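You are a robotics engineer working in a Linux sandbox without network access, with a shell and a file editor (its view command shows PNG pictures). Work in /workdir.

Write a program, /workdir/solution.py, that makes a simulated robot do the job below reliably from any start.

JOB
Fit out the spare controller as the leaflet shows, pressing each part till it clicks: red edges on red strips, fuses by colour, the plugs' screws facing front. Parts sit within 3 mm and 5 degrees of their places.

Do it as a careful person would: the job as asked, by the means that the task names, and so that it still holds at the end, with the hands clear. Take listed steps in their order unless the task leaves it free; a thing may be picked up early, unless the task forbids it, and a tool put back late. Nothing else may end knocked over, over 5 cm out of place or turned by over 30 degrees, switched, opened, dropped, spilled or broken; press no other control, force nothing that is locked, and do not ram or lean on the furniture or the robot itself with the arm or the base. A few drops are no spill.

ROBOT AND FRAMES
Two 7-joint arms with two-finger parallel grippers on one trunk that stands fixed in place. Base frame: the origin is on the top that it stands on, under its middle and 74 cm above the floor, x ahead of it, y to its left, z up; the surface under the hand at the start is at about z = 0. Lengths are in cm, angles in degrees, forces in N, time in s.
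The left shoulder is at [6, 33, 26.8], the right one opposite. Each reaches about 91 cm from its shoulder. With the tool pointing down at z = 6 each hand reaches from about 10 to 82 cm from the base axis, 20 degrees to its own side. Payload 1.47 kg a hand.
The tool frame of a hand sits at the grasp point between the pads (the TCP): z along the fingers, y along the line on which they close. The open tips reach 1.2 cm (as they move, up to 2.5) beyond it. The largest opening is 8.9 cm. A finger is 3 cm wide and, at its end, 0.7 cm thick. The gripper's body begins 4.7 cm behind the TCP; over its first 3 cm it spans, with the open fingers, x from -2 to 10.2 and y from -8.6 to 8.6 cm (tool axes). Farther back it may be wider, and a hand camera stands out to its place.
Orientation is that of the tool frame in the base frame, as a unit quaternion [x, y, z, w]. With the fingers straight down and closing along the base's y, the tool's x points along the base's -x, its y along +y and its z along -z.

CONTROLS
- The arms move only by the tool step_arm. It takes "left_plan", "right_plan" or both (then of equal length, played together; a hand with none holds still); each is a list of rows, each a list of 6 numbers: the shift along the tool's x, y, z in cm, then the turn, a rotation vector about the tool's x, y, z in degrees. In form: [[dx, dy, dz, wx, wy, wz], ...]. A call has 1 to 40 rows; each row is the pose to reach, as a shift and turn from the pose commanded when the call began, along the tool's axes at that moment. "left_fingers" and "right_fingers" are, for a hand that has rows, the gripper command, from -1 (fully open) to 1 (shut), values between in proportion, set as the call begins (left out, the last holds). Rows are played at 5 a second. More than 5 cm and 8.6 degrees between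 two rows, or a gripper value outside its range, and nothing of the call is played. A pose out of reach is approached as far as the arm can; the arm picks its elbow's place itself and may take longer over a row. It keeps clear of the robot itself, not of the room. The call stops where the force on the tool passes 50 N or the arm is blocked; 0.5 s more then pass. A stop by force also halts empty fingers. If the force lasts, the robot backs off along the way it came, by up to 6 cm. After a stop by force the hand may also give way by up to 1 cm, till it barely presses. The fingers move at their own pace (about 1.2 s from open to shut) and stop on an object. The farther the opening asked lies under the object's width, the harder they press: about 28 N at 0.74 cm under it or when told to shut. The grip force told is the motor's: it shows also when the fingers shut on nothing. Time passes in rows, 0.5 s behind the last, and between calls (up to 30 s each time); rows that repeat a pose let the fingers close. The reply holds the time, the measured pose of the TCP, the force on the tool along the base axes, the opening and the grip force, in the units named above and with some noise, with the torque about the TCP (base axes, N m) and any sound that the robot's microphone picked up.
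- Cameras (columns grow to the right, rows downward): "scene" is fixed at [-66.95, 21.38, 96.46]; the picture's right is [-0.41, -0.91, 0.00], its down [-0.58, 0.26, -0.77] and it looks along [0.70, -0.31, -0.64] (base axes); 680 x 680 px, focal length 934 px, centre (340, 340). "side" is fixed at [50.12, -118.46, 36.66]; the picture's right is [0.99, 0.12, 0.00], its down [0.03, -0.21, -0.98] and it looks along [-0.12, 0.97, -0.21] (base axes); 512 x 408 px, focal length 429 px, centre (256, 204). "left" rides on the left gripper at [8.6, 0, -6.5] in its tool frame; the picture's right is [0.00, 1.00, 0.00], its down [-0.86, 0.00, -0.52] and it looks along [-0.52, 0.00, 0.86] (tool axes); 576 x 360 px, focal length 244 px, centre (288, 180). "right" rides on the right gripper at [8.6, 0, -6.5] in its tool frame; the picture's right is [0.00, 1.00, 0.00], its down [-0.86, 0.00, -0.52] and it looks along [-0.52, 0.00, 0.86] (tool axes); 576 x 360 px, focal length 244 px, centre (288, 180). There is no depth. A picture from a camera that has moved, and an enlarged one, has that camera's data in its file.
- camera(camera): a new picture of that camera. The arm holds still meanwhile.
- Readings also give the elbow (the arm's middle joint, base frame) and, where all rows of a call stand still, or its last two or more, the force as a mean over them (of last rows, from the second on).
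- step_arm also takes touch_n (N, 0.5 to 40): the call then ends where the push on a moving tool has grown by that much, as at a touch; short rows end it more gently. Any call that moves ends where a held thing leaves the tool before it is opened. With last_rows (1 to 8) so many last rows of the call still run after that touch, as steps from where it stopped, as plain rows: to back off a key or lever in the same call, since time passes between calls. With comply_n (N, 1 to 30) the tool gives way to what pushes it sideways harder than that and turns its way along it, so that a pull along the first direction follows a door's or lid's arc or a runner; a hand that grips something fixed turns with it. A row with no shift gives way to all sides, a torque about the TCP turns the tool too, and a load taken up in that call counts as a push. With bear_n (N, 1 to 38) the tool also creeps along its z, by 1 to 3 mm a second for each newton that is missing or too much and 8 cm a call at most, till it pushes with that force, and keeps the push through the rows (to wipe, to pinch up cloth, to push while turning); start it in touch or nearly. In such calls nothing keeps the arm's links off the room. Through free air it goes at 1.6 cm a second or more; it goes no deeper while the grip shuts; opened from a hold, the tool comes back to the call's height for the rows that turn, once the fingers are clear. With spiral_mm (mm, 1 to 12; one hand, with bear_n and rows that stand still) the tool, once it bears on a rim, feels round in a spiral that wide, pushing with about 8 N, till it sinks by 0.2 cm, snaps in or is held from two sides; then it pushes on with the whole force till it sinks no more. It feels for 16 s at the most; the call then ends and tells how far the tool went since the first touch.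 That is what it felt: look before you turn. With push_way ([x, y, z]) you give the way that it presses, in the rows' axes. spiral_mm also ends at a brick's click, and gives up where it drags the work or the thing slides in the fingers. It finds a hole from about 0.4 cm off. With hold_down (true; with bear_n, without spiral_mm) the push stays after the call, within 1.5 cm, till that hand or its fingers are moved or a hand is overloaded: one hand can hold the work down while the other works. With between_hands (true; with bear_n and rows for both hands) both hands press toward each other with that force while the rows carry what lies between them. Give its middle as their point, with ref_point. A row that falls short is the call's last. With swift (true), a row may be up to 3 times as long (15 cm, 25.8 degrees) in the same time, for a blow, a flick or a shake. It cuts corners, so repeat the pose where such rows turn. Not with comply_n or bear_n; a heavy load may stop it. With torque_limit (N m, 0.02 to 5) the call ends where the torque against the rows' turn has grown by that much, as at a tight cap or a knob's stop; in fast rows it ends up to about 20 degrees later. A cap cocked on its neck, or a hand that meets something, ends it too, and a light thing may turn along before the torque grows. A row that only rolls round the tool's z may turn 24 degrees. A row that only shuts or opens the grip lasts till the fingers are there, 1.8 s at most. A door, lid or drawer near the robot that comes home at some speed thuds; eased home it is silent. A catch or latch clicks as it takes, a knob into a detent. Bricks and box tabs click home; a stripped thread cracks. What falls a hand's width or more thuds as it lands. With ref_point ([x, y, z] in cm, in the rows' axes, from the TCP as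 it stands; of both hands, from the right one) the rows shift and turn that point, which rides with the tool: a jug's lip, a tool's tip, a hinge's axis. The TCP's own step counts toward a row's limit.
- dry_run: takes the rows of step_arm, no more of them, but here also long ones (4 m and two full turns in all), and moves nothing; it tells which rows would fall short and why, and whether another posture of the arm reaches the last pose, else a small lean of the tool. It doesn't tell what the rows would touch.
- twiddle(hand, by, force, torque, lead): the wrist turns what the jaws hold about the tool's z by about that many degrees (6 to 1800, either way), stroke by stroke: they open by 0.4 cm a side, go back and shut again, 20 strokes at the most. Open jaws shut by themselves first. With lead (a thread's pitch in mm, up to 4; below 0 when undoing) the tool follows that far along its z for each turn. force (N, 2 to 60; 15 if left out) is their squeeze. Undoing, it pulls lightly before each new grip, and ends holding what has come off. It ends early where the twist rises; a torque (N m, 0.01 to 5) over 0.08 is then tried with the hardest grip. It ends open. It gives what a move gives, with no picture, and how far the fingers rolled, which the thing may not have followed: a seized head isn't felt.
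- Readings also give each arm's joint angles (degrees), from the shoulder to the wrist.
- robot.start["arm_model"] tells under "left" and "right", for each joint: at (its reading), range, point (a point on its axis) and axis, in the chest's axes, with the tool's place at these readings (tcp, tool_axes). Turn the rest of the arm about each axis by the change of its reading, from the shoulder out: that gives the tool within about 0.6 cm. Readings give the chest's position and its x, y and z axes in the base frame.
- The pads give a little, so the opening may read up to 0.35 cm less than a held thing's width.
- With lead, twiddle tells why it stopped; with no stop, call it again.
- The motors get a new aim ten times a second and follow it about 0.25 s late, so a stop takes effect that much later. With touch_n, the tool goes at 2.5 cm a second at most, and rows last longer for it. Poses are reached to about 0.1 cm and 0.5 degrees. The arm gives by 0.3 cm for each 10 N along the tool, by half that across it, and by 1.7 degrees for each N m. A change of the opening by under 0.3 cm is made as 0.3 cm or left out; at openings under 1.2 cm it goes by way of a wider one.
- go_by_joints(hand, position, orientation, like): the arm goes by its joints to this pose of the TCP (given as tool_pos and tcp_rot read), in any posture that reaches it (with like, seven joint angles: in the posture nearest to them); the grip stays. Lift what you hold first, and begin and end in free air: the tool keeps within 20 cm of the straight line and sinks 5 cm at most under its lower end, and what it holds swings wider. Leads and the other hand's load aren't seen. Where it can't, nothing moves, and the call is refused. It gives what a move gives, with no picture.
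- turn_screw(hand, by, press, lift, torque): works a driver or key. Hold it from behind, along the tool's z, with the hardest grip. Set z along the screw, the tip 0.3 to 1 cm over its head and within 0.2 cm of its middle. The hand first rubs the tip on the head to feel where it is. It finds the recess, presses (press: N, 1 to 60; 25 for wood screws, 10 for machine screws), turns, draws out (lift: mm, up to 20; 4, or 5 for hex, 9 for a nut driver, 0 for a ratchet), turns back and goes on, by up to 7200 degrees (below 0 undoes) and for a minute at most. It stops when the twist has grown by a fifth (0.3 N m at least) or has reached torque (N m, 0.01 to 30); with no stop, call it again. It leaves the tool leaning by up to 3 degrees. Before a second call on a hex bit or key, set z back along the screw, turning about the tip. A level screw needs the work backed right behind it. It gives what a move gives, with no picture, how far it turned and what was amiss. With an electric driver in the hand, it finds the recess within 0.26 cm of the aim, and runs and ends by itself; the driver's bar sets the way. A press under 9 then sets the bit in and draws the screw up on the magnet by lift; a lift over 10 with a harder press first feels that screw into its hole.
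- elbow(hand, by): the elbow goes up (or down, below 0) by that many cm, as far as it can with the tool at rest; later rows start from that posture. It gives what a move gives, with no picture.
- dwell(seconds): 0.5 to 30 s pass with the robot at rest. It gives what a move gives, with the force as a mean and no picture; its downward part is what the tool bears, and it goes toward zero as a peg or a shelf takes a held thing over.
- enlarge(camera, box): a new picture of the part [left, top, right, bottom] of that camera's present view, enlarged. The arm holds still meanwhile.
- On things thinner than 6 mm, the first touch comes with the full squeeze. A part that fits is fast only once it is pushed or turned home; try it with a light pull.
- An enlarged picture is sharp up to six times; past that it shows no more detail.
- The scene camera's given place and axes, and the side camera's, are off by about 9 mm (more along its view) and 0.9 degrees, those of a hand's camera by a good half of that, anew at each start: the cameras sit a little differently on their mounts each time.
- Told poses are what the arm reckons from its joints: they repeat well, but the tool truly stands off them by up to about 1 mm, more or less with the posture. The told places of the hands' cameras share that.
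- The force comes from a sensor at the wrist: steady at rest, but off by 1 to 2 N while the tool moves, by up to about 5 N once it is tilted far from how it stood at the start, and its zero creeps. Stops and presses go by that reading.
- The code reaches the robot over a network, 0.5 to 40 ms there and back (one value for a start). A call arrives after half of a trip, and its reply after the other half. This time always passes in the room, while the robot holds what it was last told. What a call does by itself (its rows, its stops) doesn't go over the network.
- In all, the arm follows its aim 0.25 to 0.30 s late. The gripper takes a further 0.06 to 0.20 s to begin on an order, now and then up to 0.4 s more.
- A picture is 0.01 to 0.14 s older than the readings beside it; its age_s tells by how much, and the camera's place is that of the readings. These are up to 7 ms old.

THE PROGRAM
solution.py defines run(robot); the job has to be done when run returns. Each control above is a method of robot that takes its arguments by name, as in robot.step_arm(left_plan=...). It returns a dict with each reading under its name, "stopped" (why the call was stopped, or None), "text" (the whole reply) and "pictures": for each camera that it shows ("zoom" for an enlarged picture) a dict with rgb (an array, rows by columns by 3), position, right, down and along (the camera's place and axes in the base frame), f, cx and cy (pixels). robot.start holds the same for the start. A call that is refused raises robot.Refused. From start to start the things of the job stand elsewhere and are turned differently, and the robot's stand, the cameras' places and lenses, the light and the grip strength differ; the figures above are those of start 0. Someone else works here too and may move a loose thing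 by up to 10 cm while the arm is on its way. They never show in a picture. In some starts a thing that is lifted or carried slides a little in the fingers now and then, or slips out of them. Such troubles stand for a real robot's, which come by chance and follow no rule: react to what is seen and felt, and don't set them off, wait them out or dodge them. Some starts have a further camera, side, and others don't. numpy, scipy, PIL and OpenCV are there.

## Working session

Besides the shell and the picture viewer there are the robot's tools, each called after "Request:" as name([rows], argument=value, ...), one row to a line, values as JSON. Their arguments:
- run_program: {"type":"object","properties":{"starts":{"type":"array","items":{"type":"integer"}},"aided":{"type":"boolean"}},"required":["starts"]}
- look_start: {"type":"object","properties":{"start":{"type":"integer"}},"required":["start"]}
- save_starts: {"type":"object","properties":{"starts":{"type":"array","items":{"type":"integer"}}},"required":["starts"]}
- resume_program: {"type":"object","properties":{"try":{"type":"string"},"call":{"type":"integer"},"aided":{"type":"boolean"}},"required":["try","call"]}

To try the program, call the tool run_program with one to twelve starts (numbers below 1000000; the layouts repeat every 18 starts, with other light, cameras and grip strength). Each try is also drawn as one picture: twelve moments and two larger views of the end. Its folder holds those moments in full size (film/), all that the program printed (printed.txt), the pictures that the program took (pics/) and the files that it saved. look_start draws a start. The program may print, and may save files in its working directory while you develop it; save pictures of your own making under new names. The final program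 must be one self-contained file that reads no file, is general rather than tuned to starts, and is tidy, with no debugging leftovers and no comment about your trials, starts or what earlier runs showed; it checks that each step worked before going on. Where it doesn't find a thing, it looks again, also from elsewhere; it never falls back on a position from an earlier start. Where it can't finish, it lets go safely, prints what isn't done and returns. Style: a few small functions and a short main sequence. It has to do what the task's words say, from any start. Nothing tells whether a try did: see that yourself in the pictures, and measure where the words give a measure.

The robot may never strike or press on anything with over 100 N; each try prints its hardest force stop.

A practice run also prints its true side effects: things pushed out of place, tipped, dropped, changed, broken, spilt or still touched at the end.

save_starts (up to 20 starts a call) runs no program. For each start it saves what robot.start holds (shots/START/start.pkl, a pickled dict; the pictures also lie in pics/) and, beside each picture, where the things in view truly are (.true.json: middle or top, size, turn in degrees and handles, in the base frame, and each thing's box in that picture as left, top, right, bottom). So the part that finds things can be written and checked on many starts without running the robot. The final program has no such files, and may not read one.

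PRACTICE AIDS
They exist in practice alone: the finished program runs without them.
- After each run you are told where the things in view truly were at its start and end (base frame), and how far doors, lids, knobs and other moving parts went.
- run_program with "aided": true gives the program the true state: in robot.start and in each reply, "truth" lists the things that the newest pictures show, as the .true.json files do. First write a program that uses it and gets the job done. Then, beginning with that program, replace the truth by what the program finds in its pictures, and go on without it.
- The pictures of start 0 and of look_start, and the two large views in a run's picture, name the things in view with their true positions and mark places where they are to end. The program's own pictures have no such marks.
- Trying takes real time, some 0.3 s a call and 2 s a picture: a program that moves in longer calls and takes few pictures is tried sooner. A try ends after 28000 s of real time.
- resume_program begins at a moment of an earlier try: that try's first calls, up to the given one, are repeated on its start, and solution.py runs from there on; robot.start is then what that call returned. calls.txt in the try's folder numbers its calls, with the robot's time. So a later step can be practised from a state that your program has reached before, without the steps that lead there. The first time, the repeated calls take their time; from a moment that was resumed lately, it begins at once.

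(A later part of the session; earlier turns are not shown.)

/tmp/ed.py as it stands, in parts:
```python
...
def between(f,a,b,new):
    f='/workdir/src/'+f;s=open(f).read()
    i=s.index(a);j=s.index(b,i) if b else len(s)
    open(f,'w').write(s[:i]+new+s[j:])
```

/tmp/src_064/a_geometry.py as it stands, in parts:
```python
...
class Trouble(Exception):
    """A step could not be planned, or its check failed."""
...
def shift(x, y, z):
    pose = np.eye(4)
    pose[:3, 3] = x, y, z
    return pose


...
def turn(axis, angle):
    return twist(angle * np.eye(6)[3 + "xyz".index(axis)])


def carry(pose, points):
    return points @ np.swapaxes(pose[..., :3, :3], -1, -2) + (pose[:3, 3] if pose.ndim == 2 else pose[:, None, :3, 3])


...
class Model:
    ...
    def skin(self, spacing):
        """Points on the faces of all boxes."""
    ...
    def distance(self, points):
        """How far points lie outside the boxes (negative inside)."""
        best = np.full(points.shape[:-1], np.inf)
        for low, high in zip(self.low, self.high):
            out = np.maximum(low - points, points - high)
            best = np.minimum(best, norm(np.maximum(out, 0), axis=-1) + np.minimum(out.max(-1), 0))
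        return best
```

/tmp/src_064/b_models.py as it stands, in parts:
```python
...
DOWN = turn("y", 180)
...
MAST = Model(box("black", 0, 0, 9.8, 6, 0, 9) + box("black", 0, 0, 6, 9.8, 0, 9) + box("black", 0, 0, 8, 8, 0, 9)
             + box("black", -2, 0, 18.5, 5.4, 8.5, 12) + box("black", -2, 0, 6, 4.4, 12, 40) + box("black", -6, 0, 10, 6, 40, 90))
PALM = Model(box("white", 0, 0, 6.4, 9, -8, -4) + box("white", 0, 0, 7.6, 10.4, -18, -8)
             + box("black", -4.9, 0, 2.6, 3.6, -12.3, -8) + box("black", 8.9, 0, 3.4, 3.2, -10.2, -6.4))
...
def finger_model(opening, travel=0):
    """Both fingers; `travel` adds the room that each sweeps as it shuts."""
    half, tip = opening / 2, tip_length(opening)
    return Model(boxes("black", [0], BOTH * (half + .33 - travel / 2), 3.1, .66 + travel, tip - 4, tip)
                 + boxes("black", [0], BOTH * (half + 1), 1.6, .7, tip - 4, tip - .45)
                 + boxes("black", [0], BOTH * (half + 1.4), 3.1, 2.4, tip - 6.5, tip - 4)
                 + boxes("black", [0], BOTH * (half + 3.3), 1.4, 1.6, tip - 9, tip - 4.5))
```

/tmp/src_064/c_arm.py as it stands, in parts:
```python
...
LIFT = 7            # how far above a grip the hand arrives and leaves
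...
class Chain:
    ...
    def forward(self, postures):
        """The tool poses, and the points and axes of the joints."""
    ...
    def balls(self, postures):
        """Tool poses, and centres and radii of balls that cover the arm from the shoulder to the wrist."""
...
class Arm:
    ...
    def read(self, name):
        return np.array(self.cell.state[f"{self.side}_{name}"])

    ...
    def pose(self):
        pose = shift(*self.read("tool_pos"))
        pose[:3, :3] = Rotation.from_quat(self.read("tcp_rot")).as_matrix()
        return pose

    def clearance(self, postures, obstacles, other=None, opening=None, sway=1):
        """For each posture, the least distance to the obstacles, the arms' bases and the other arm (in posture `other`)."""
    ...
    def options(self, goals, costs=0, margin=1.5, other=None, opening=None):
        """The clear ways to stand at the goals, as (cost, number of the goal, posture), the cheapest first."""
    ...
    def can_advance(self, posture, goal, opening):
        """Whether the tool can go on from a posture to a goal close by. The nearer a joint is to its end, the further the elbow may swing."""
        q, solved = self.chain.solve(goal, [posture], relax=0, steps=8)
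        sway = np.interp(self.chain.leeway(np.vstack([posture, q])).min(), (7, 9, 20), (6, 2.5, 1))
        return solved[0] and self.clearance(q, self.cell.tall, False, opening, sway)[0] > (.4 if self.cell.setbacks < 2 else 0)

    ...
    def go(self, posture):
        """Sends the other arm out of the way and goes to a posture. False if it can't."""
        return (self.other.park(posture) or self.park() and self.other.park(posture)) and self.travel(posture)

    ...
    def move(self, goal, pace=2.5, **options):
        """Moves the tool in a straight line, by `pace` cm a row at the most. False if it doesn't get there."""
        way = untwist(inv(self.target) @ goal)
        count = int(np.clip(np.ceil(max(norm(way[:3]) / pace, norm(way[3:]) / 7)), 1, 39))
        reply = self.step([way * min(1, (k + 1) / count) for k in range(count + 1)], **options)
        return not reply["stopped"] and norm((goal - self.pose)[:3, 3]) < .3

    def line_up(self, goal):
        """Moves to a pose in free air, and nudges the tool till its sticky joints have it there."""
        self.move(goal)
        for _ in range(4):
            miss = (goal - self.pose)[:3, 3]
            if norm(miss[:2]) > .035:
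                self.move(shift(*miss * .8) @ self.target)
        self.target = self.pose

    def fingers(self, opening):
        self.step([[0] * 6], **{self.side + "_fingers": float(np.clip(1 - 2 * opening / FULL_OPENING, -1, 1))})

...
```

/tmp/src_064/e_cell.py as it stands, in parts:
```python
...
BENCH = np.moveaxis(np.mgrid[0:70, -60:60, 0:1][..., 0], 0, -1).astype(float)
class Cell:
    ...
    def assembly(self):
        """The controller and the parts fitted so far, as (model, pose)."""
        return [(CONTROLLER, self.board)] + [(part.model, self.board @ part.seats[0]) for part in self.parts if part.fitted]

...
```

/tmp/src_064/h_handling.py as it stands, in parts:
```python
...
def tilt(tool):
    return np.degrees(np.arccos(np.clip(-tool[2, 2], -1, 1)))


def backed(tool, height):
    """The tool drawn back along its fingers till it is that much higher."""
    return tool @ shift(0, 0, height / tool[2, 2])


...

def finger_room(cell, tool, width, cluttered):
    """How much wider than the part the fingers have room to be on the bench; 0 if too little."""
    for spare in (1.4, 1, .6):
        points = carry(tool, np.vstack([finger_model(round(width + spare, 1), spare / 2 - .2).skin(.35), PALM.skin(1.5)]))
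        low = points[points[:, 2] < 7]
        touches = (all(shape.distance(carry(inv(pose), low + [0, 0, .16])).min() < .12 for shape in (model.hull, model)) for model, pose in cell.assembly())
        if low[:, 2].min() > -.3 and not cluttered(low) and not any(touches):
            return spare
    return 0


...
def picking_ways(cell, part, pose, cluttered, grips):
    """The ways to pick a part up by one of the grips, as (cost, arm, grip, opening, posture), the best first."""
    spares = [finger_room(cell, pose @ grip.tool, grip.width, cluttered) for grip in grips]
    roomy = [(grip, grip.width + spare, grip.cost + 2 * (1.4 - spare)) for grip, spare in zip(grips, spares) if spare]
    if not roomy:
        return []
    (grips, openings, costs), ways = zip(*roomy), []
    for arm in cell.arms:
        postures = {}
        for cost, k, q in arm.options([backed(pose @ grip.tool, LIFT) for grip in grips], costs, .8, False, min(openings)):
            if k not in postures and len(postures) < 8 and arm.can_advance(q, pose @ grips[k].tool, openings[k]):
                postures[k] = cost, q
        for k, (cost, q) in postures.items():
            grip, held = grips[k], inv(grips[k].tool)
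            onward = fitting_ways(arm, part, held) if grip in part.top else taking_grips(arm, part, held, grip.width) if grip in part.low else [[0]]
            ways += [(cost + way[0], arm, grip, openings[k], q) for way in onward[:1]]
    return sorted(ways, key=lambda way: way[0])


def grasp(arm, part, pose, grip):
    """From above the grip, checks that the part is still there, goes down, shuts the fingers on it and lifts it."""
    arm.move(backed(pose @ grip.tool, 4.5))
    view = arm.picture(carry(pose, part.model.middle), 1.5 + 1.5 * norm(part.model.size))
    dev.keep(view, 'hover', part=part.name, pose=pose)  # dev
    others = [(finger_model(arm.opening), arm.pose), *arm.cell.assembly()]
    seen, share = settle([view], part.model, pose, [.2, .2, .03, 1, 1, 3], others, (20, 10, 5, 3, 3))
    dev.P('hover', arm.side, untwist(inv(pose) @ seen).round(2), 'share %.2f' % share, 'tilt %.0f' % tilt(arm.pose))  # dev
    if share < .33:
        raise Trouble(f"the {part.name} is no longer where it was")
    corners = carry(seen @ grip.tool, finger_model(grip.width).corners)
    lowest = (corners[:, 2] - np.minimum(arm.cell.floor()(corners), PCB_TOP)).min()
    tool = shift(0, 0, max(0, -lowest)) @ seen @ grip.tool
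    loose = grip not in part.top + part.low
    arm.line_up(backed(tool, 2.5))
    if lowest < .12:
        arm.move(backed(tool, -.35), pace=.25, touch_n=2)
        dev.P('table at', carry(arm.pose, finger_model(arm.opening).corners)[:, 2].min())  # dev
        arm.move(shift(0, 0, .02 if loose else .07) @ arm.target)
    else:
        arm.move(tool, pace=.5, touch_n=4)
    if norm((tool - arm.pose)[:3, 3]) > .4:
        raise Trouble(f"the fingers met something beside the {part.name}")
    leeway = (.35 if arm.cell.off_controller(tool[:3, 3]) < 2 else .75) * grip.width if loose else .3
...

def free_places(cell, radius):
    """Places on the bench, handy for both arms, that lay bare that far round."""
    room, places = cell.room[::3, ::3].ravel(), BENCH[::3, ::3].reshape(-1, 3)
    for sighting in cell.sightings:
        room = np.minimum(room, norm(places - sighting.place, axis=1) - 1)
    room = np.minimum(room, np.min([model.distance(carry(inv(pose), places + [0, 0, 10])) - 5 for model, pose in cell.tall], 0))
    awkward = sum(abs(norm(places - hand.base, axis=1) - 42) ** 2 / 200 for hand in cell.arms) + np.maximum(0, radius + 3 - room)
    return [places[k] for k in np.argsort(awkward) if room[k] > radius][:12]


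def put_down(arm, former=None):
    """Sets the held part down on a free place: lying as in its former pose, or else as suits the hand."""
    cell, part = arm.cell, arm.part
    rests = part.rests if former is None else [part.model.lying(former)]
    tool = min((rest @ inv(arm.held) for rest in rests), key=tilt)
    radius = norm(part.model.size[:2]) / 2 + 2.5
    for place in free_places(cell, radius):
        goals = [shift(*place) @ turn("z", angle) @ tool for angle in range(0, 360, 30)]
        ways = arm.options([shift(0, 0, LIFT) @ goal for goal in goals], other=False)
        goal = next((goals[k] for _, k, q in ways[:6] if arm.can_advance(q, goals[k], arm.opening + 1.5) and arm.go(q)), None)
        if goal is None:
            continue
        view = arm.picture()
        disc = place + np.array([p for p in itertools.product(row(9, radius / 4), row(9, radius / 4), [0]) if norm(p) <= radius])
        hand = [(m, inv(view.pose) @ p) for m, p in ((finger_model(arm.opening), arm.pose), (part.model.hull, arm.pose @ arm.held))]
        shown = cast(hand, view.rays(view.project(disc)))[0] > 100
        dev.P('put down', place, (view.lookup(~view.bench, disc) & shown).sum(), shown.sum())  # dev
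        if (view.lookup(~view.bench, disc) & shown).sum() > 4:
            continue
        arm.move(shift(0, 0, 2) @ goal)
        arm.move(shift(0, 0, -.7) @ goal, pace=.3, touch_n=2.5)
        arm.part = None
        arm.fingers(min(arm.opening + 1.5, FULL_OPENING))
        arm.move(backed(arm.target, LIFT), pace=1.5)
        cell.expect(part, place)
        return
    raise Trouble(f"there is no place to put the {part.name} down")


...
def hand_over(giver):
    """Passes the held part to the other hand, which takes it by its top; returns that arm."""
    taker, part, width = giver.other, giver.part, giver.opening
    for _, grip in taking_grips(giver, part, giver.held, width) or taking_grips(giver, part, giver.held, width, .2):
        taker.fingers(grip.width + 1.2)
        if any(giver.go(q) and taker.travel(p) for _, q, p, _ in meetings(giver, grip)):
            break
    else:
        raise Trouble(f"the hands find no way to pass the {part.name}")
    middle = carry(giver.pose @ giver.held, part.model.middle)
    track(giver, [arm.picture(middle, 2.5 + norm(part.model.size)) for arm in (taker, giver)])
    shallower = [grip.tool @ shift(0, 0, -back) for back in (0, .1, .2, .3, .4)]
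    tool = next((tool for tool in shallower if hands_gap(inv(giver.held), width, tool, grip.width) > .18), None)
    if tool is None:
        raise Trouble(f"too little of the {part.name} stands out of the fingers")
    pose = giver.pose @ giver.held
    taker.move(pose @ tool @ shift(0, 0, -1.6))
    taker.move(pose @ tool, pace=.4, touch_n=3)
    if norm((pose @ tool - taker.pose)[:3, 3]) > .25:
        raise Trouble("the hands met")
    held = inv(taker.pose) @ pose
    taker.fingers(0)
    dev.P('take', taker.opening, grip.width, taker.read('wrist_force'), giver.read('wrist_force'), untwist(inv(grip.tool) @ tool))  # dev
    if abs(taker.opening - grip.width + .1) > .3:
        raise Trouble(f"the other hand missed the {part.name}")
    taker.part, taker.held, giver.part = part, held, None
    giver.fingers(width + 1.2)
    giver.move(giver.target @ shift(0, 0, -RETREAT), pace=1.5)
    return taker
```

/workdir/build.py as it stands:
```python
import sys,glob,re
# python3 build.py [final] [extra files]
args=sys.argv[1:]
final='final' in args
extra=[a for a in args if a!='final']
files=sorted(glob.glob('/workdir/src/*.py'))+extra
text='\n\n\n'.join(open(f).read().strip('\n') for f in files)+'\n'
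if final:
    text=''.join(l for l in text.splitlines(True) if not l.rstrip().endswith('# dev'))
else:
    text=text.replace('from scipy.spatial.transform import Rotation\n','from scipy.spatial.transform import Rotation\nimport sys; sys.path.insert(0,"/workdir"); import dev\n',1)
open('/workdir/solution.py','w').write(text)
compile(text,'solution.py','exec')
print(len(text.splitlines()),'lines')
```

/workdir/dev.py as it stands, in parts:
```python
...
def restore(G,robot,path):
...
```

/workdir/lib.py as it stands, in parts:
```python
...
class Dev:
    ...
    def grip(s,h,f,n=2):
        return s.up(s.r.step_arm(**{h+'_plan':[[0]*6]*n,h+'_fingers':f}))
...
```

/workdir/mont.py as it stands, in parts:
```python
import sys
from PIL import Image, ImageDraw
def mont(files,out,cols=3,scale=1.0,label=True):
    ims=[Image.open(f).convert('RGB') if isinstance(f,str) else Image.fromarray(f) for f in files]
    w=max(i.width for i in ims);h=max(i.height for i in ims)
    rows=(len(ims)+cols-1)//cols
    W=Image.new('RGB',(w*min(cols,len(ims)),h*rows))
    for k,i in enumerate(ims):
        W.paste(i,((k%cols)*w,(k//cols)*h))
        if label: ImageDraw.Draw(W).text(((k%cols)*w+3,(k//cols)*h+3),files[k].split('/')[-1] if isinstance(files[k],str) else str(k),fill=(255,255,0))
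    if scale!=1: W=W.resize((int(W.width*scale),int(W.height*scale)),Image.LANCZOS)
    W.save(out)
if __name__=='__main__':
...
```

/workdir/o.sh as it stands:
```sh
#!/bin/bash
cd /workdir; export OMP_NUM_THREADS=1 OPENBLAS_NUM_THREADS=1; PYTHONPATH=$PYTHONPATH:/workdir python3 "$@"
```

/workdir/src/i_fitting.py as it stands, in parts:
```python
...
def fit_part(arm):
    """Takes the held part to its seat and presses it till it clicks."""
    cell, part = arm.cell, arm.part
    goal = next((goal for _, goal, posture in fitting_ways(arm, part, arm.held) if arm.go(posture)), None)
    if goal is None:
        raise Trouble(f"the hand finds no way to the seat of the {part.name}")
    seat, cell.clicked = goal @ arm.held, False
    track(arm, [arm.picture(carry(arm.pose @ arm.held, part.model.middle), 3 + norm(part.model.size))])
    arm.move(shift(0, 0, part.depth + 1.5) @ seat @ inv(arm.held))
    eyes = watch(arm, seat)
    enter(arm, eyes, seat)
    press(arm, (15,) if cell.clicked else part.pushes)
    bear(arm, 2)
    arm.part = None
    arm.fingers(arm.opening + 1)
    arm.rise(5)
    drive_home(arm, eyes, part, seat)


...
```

```bash
cd /workdir; cat > t11.py <<'E'
from off import *
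cell=dev.restore(globals(),types.SimpleNamespace(start={}),'064_start82/ck13')
L,R=cell.arms
qr=np.array([-15.1, -47.7, 0.2, 127.8, 0.0, 100.1, -2.4])
cell.state['right_joint angles']=qr;cell.state['left_opening']=5.4;cell.state['right_opening']=8.9
for q in ([51.7, 63.0, 41.2, 61.9, -12.2, 57.2, -73.5],[72,54,3.4,58.9,25.4,63.6,-88.1]):
    q=np.array(q,float)
    tool,c,r=L.chain.balls(q);c=c[0]
    _,c2,r2=R.chain.balls(qr);c2=c2[0]
    print('tool',tool[0,:3,3].round(1),tilt(tool[0]))
    print('mast',(MAST.distance(c)-r).round(1))
    D=norm(c[:,None]-c2[None],axis=2)-r[:,None]-r2[None]
    print('other',D.min(1).round(1),D.argmin(1))
    print('column',(norm(c-np.clip(c,R.base,R.chain.point[0]),axis=1)-5.3-r).round(1))
    P=carry(tool[0],PALM.skin(1));print('palm',(norm(P[:,None]-c2[None],axis=2)-r2).min(),(norm(P-np.clip(P,R.base,R.chain.point[0]),axis=1)-5.3).min())
    print(L.clearance([q],cell.tall,False),L.clearance([q],cell.tall))
E
./o.sh t11.py; grep -n "near the robot" runs/0[456]*/dbg.txt | cut -c1-160 | head -20; grep -n "force on the tool passed" runs/0[456]*/dbg.txt | cut -c1-160 | head -30
```

```text
tool [ 17.5 -37.7   8. ] 26.19942641677271
mast [20.7 28.1  8.1 19.4 20.5 17.3 15.7 15.7 12.8 13.5 14.5 18.2 22.3 27.3 28.1 33.8]
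other [43.8 50.3 24.9 29.4 42.7 38.1 34.3 31.8 21.5 17.1 12.9 10.8  7.   5.3  4.2  7.1] [3 1 1 1 1 1 1 1 1 1 1 1 1 1 1 1]
column [50.7 56.9 31.3 36.  49.2 44.8 40.9 38.4 28.  23.5 19.3 16.9 12.5  9.6  7.8  9.6]
palm 2.071267204246313 2.75661596702784
[2.757] [2.071]
tool [ 17.2 -37.8  11.5] 25.99234123872561
mast [22.3 26.8  0.1 14.  19.6 14.8 10.6  8.3  6.9  8.3 10.5 15.2 20.6 26.5 28.7 34.2]
other [45.  48.8 19.5 27.8 42.1 36.3 31.  27.1 19.4 15.  10.9  8.9  5.5  4.5  3.3  7.6] [3 1 3 1 3 3 3 3 1 1 1 1 1 1 1 1]
column [52.3 55.4 28.5 34.3 48.8 43.7 39.1 35.9 25.8 21.3 17.2 14.9 10.9  8.6  6.7  9.9]
palm 0.4003755121749153 2.7634706574887753
[-3.909] [-3.909]
runs/064_start82/dbg.txt:1110:   ~ step_arm #1011 t=1738.2 ["stopped in row 3 (left hand): the arm was blocked (arm near the robot's body); the commanded pose i
runs/040_start37/dbg.txt:435:   ~ step_arm #559 t=948.1 ['heard: snap', 'stopped in row 3 (left hand): the force on the tool passed its limit at 50 N (the readi
runs/040_start38/dbg.txt:269:   ~ step_arm #316 t=515.3 ['heard: snap', 'stopped in row 5 (right hand): the force on the tool passed its limit at 50 N (the read
runs/040_start40/dbg.txt:491:   ~ step_arm #640 t=1162.8 ['heard: snap', 'stopped in row 4 (right hand): the force on the tool passed its limit at 50 N (the rea
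runs/045_start46/dbg.txt:570:   ~ step_arm #684 t=1095.3 ['stopped in row 7 (left hand): the force on the tool passed its limit at 50 N (the readings are from '
runs/045_start48/dbg.txt:407:   ~ step_arm #537 t=827.0 ['heard: snap', 'stopped in row 3 (left hand): the force on the tool passed its limit at 50 N (the readi
runs/045_start49/dbg.txt:303:   ~ step_arm #387 t=588.3 ['heard: snap', 'stopped in row 3 (left hand): the force on the tool passed its limit at 50 N (the readi
runs/045_start49/dbg.txt:422:   ~ step_arm #523 t=834.3 ['heard: snap', 'stopped in row 2 (left hand): the force on the tool passed its limit at 50 N (the readi
runs/045_start51/dbg.txt:612:   ~ step_arm #704 t=1123.5 ['heard: snap', 'stopped in row 4 (right hand): the force on the tool passed its limit at 50 N (the rea
runs/045_start52/dbg.txt:379:   ~ step_arm #464 t=711.3 ['heard: snap', 'stopped in row 3 (right hand): the force on the tool passed its limit at 77 N (the read
runs/052_start53/dbg.txt:22:   ~ step_arm #92 t=109.9 ['stopped in row 1 (right hand): the force on the tool passed its limit at 50 N (the readings are from']
runs/053_start50/dbg.txt:466:   ~ step_arm #611 t=852.4 ['heard: snap', 'stopped in row 17 (left hand): the force on the tool passed its limit at 50 N (the read
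runs/058_start54/dbg.txt:873:   ~ step_arm #647 t=1108.3 ['heard: snap', 'hardest press of base, trunk or arm so far: 99 N', 'stopped in row 3 (right hand): the
runs/063_start72/dbg.txt:659:   ~ step_arm #748 t=1310.7 ['heard: snap', 'stopped in row 5 (right hand): the force on the tool passed its limit at 50 N (the rea
runs/064_start82/dbg.txt:1193:   ~ step_arm #1169 t=1981.9 ['stopped in row 3 (right hand): the force on the tool passed its limit at 90 N (the readings are fro
```

```bash
cd /workdir; python3 - <<'E'
import sys;sys.path.insert(0,'/workdir'); from ed import *
sub('c_arm.py','''    def line_up(self, goal):
''','''    def approach(self, goal):
        """Moves to a pose close to things, gently enough to stop at a touch."""
        self.move(goal, touch_n=8)
        if norm((goal - self.pose)[:3, 3]) > .6:
            raise Trouble(f"the {self.side} hand was held up on its way")

    def line_up(self, goal):
''')
sub('h_handling.py','''def finger_room(cell, tool, width, cluttered):
    """How much wider than the part the fingers have room to be on the bench; 0 if too little."""
    for spare in (1.4, 1, .6):
        points = carry(tool, np.vstack([finger_model(round(width + spare, 1), spare / 2 - .2).skin(.35), PALM.skin(1.5)]))
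        low = points[points[:, 2] < 7]
''','''def low_points(tool, fingers):
    """The low points on a hand that stands at the bench, and on its body as it comes and goes."""
    points = np.vstack([carry(tool, fingers.skin(.35)), *(carry(backed(tool, height), PALM.skin(1.5)) for height in (0, 1.5, 3))])
    return points[points[:, 2] < 7]


def finger_room(cell, tool, width, cluttered):
    """How much wider than the part the fingers have room to be on the bench; 0 if too little."""
    for spare in (1.4, 1, .6):
        low = low_points(tool, finger_model(round(width + spare, 1), spare / 2 - .2))
''')
sub('h_handling.py','''            ways += [(cost + way[0], arm, grip, openings[k], q) for way in onward[:1]]
''','''            cost += max(0, norm(pose[:3, 3] - arm.base) - 62) / 8
            ways += [(cost + way[0], arm, grip, openings[k], q) for way in onward[:1]]
''')
sub('h_handling.py','''    arm.move(backed(pose @ grip.tool, 4.5))
''','''    arm.approach(backed(pose @ grip.tool, 4.5))
''')
sub('h_handling.py','''    arm.line_up(backed(tool, 2.5))
''','''    arm.approach(backed(tool, 2.5))
    arm.line_up(backed(tool, 2.5))
''')
between('h_handling.py','def free_places(cell, radius):','''    room = np.minimum(room, np.min([model''','''def room_round(cell, places):
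    """How far round places the bench lay bare, and no part has been sighted since."""
    room = ndimage.map_coordinates(cell.room, (places - BENCH[0, 0])[:, :2].T, order=0)
    return np.min([room, *(norm((places - sighting.place)[:, :2], axis=1) - 1 for sighting in cell.sightings)], 0)


def crowding(cell, points):
    """A cost for points that are low enough to meet things on the bench; infinite if they come near the assembly."""
    floor = cell.floor(1)(points)
    return np.inf if (points[:, 2] < floor + 1)[floor > 0].any() else 4 * (room_round(cell, points) < 1)[points[:, 2] < 4].any()


def free_places(cell, radius):
    """Places on the bench, handy for both arms, that are free that far round."""
    places = BENCH[::3, ::3].reshape(-1, 3)
    room = room_round(cell, places)
''')
sub('h_handling.py','''    radius = norm(part.model.size[:2]) / 2 + 2.5
''','''    fingers, radius = finger_model(round(arm.opening, 1)), norm(part.model.size[:2]) / 2 + 2.5
    tool[2, 3] -= low_points(tool, fingers)[:, 2].min(initial=0)
''')
sub('h_handling.py','''        ways = arm.options([shift(0, 0, LIFT) @ goal for goal in goals], other=False)
        goal = next((goals[k] for _, k, q in ways[:6] if arm.can_advance(q, goals[k], arm.opening + 1.5) and arm.go(q)), None)
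''','''        costs = [crowding(cell, low_points(goal, fingers)) for goal in goals]
        ways = [way for way in arm.options([shift(0, 0, LIFT) @ goal for goal in goals], costs, other=False) if way[0] < np.inf]
        goal = next((goals[k] for _, k, q in ways[:6] if arm.can_advance(q, goals[k], arm.opening + 1.5) and arm.go(q)), None)
''')
sub('h_handling.py','''for m, p in ((finger_model(arm.opening), arm.pose), (part.model.hull''','''for m, p in ((fingers, arm.pose), (part.model.hull''')
sub('h_handling.py','''        arm.move(shift(0, 0, 2) @ goal)
''','''        arm.approach(shift(0, 0, 2) @ goal)
''')
sub('h_handling.py','''    taker.move(pose @ tool @ shift(0, 0, -1.6))
''','''    taker.approach(pose @ tool @ shift(0, 0, -1.6))
''')
sub('i_fitting.py','''    arm.move(shift(0, 0, part.depth + 1.5) @ seat @ inv(arm.held))
''','''    arm.approach(shift(0, 0, part.depth + 1.5) @ seat @ inv(arm.held))
''')
E
sed -n '/^def room_round/,/^def take(/p' src/h_handling.py; sed -n '/===== stepper driver 1/,/TROUBLE/p' runs/064_start82/dbg.txt | grep -v guess | cut -c1-200;  sed -n '/TROUBLE/,+60p' runs/064_start82/dbg.txt | grep -v guess | cut -c1-200 | head -20
```

```text
def room_round(cell, places):
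    """How far round places the bench lay bare, and no part has been sighted since."""
    room = ndimage.map_coordinates(cell.room, (places - BENCH[0, 0])[:, :2].T, order=0)
    return np.min([room, *(norm((places - sighting.place)[:, :2], axis=1) - 1 for sighting in cell.sightings)], 0)


def crowding(cell, points):
    """A cost for points that are low enough to meet things on the bench; infinite if they come near the assembly."""
    floor = cell.floor(1)(points)
    return np.inf if (points[:, 2] < floor + 1)[floor > 0].any() else 4 * (room_round(cell, points) < 1)[points[:, 2] < 4].any()


def free_places(cell, radius):
    """Places on the bench, handy for both arms, that are free that far round."""
    places = BENCH[::3, ::3].reshape(-1, 3)
    room = room_round(cell, places)
    room = np.minimum(room, np.min([model.distance(carry(inv(pose), places + [0, 0, 10])) - 5 for model, pose in cell.tall], 0))
    awkward = sum(abs(norm(places - hand.base, axis=1) - 42) ** 2 / 200 for hand in cell.arms) + np.maximum(0, radius + 3 - room)
    return [places[k] for k in np.argsort(awkward) if room[k] > radius][:12]


def put_down(arm, former=None):
    """Sets the held part down on a free place: lying as in its former pose, or else as suits the hand."""
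    cell, part = arm.cell, arm.part
    rests = part.rests if former is None else [part.model.lying(former)]
    tool = min((rest @ inv(arm.held) for rest in rests), key=tilt)
    fingers, radius = finger_model(round(arm.opening, 1)), norm(part.model.size[:2]) / 2 + 2.5
    tool[2, 3] -= low_points(tool, fingers)[:, 2].min(initial=0)
    for place in free_places(cell, radius):
        goals = [shift(*place) @ turn("z", angle) @ tool for angle in range(0, 360, 30)]
        costs = [crowding(cell, low_points(goal, fingers)) for goal in goals]
        ways = [way for way in arm.options([shift(0, 0, LIFT) @ goal for goal in goals], costs, other=False) if way[0] < np.inf]
        goal = next((goals[k] for _, k, q in ways[:6] if arm.can_advance(q, goals[k], arm.opening + 1.5) and arm.go(q)), None)
        if goal is None:
            continue
        view = arm.picture()
        disc = place + np.array([p for p in itertools.product(row(9, radius / 4), row(9, radius / 4), [0]) if norm(p) <= radius])
        hand = [(m, inv(view.pose) @ p) for m, p in ((fingers, arm.pose), (part.model.hull, arm.pose @ arm.held))]
        shown = cast(hand, view.rays(view.project(disc)))[0] > 100
        dev.P('put down', place, (view.lookup(~view.bench, disc) & shown).sum(), shown.sum())  # dev
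        if (view.lookup(~view.bench, disc) & shown).sum() > 4:
            continue
        arm.approach(shift(0, 0, 2) @ goal)
        arm.move(shift(0, 0, -.7) @ goal, pace=.3, touch_n=2.5)
        arm.part = None
        arm.fingers(min(arm.opening + 1.5, FULL_OPENING))
        arm.move(backed(arm.target, LIFT), pace=1.5)
        cell.expect(part, place)
        return
    raise Trouble(f"there is no place to put the {part.name} down")


def take(part, pose, ways):
===== stepper driver 1 t=110.1 cpu 36
inspect right [39.4 -9.2  1. ] stepper driver 1 quality 0.85 t=123 False
ways ['1.6 r low 1.4', '1.6 l low 1.4', '3.1 l low 1.4', '3.2 r low 1.4']
hover right [ 0.    0.02  0.01  0.15  0.27 -0.02] share 0.81 tilt 15
grasp 1.28 2.03 0.0 [ 0.3 -0.4  0.1]
TROUBLE stepper driver 1 the fingers missed the stepper driver 1 t=144
TROUBLE stepper driver 1 the fingers missed the stepper driver 1 t=144
strays [] [0.6]
inspect right [ 41.  -16.3   1. ] stepper driver 1 quality 0.79 t=155 False
ways ['2.2 r low 1.4', '2.7 l low 1.4', '3.5 l low 1.4', '3.8 l low 1.4']
hover right [-0.    0.01 -0.01 -0.01  0.07 -0.31] share 0.88 tilt 15
grasp 2.03 2.03 27.7 [ 1.2  0.7 -0.2]
   ELBOW right #140 elbow 9.3 tool 7.2 gap 17.1 [ 28.3  -9.6  -1.6 155.6 -19.8  21.8  46.1]
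   CARRY right [ 41. -16.  10.] [31. 10. 12.] top 12 now [31. 10. 12.] dq 118
track [[0.11, -0.06, -0.0, 0.16, -0.21, -0.01], [0.0, -0.0, -0.0, -0.0, -0.0, -0.0], [-0.02, 0.09, 0.03, 0.01, 0.03, 0.01]] [0.785 0.665]
   [o001]
facing stepper driver 1 2 False 1.180
take 1.28 1.3 [ 1.6  0.  -0.2] [-0.8  2.  -1. ] [0. 0. 0. 0. 0. 0.]
   CARRY left [31. 15. 13.] [29. -7. 11.] top 13 now [29. -7. 11.] dq 90
track [[-0.01, 0.08, 0.0, 1.4, -0.03, 0.44], [-0.0, 0.0, 0.0, 0.0, -0.0, 0.0]] [0.943]
   [o002]
facing stepper driver 1 1 False 0.153
watch True hidden 0.44 own 0.26 bearing -125
track [[-0.01, 0.06, 0.03, -0.59, 0.52, -0.08], [-0.03, -0.03, 0.0, 0.03, -0.0, -0.08], [-0.06, 0.08, -0.01, 0.06, 0.02, -0.01]] [0.678 0.681 0.7   0.737]
   [o003]
facing stepper driver 1 2 True 0.334
```

```bash
cd /workdir; python3 - <<'E'
import sys;sys.path.insert(0,'/workdir'); from ed import *
s=open('/workdir/src/h_handling.py').read()
if 'awkward += ' not in s:
    sub('h_handling.py','''    return [places[k] for k in np.argsort(awkward) if''','''    awkward += cell.random.random(len(places)) * cell.setbacks / 2
    return [places[k] for k in np.argsort(awkward) if''')
E
cat > t11.py <<'E'
from off import *
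import time
cell=dev.restore(globals(),types.SimpleNamespace(start={}),'064_start82/ck13')
arm=cell.arms[1]
q=np.array([43.3, 6.4, 16.9, 147.4, 82.2, 29.8, 45.9])
tool=arm.chain.forward(q)[0][0];tool[:3,3]=[0,0,2.9]
fingers=finger_model(4.)
print(low_points(tool,fingers)[:,2].min(),len(low_points(tool,fingers)))
t=time.time()
for place in free_places(cell,5.3)[:6]:
    print(place,[crowding(cell,low_points(shift(*place)@turn('z',a)@tool,fingers)) for a in range(0,360,30)])
print(time.time()-t)
cell=dev.restore(globals(),types.SimpleNamespace(start={}),'064_start78/ck00')
tool=shift(0,0,2.6)@DOWN
for place in free_places(cell,4)[:6]:
    print(place,[crowding(cell,low_points(shift(*place)@turn('z',a)@tool,fingers)) for a in range(0,360,30)])
E
./o.sh t11.py; grep -n "awkward" src/h_handling.py
```

```text
0.039415649806568975 2340
[21.  6.  0.] [inf, np.int64(4), np.int64(4), np.int64(0), np.int64(0), np.int64(0), np.int64(0), np.int64(0), np.int64(0), np.int64(4), np.int64(0), inf]
[27.  9.  0.] [inf, np.int64(0), np.int64(0), np.int64(0), np.int64(0), np.int64(0), np.int64(0), np.int64(0), np.int64(0), np.int64(0), inf, inf]
[24.  9.  0.] [inf, np.int64(0), np.int64(4), np.int64(0), np.int64(0), np.int64(4), np.int64(0), np.int64(0), np.int64(0), np.int64(0), np.int64(0), inf]
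[21.  9.  0.] [inf, np.int64(0), np.int64(4), np.int64(0), np.int64(0), np.int64(0), np.int64(0), np.int64(0), np.int64(0), np.int64(0), np.int64(0), inf]
[27. 12.  0.] [np.int64(0), np.int64(4), np.int64(0), np.int64(0), np.int64(0), np.int64(0), np.int64(4), np.int64(0), np.int64(0), np.int64(0), np.int64(0), inf]
[24.  6.  0.] [inf, np.int64(0), np.int64(4), np.int64(0), np.int64(0), np.int64(4), np.int64(0), np.int64(0), np.int64(0), np.int64(0), np.int64(4), inf]
1.147529125213623
[21.  9.  0.] [np.int64(0), np.int64(0), np.int64(0), np.int64(0), np.int64(0), np.int64(0), np.int64(0), np.int64(0), np.int64(0), np.int64(0), np.int64(0), np.int64(0)]
[30.  0.  0.] [np.int64(0), np.int64(0), np.int64(0), np.int64(0), np.int64(0), np.int64(0), np.int64(0), np.int64(0), np.int64(0), np.int64(0), np.int64(0), np.int64(0)]
[18.  9.  0.] [np.int64(0), np.int64(0), np.int64(0), np.int64(0), np.int64(0), np.int64(0), np.int64(0), np.int64(0), np.int64(0), np.int64(0), np.int64(0), np.int64(0)]
[27.  3.  0.] [np.int64(0), np.int64(0), np.int64(0), np.int64(0), np.int64(0), np.int64(0), np.int64(0), np.int64(0), np.int64(0), np.int64(0), np.int64(0), np.int64(0)]
[24.  3.  0.] [np.int64(0), np.int64(0), np.int64(0), np.int64(0), np.int64(0), np.int64(0), np.int64(0), np.int64(0), np.int64(0), np.int64(0), np.int64(0), np.int64(0)]
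[24.  6.  0.] [np.int64(0), np.int64(0), np.int64(0), np.int64(0), np.int64(0), np.int64(0), np.int64(0), np.int64(0), np.int64(0), np.int64(0), np.int64(0), np.int64(0)]
209:    awkward = sum(abs(norm(places - hand.base, axis=1) - 42) ** 2 / 200 for hand in cell.arms) + np.maximum(0, radius + 3 - room)
210:    awkward += cell.random.random(len(places)) * cell.setbacks / 2
211:    return [places[k] for k in np.argsort(awkward) if room[k] > radius][:12]
```

```bash
cd /workdir; rm -rf /tmp/src_065; cp -r src /tmp/src_065; python3 build.py; df -h /workdir | tail -1
```

```text
1779 lines
/dev/vda        252G  8.2G   74G  11% /
```

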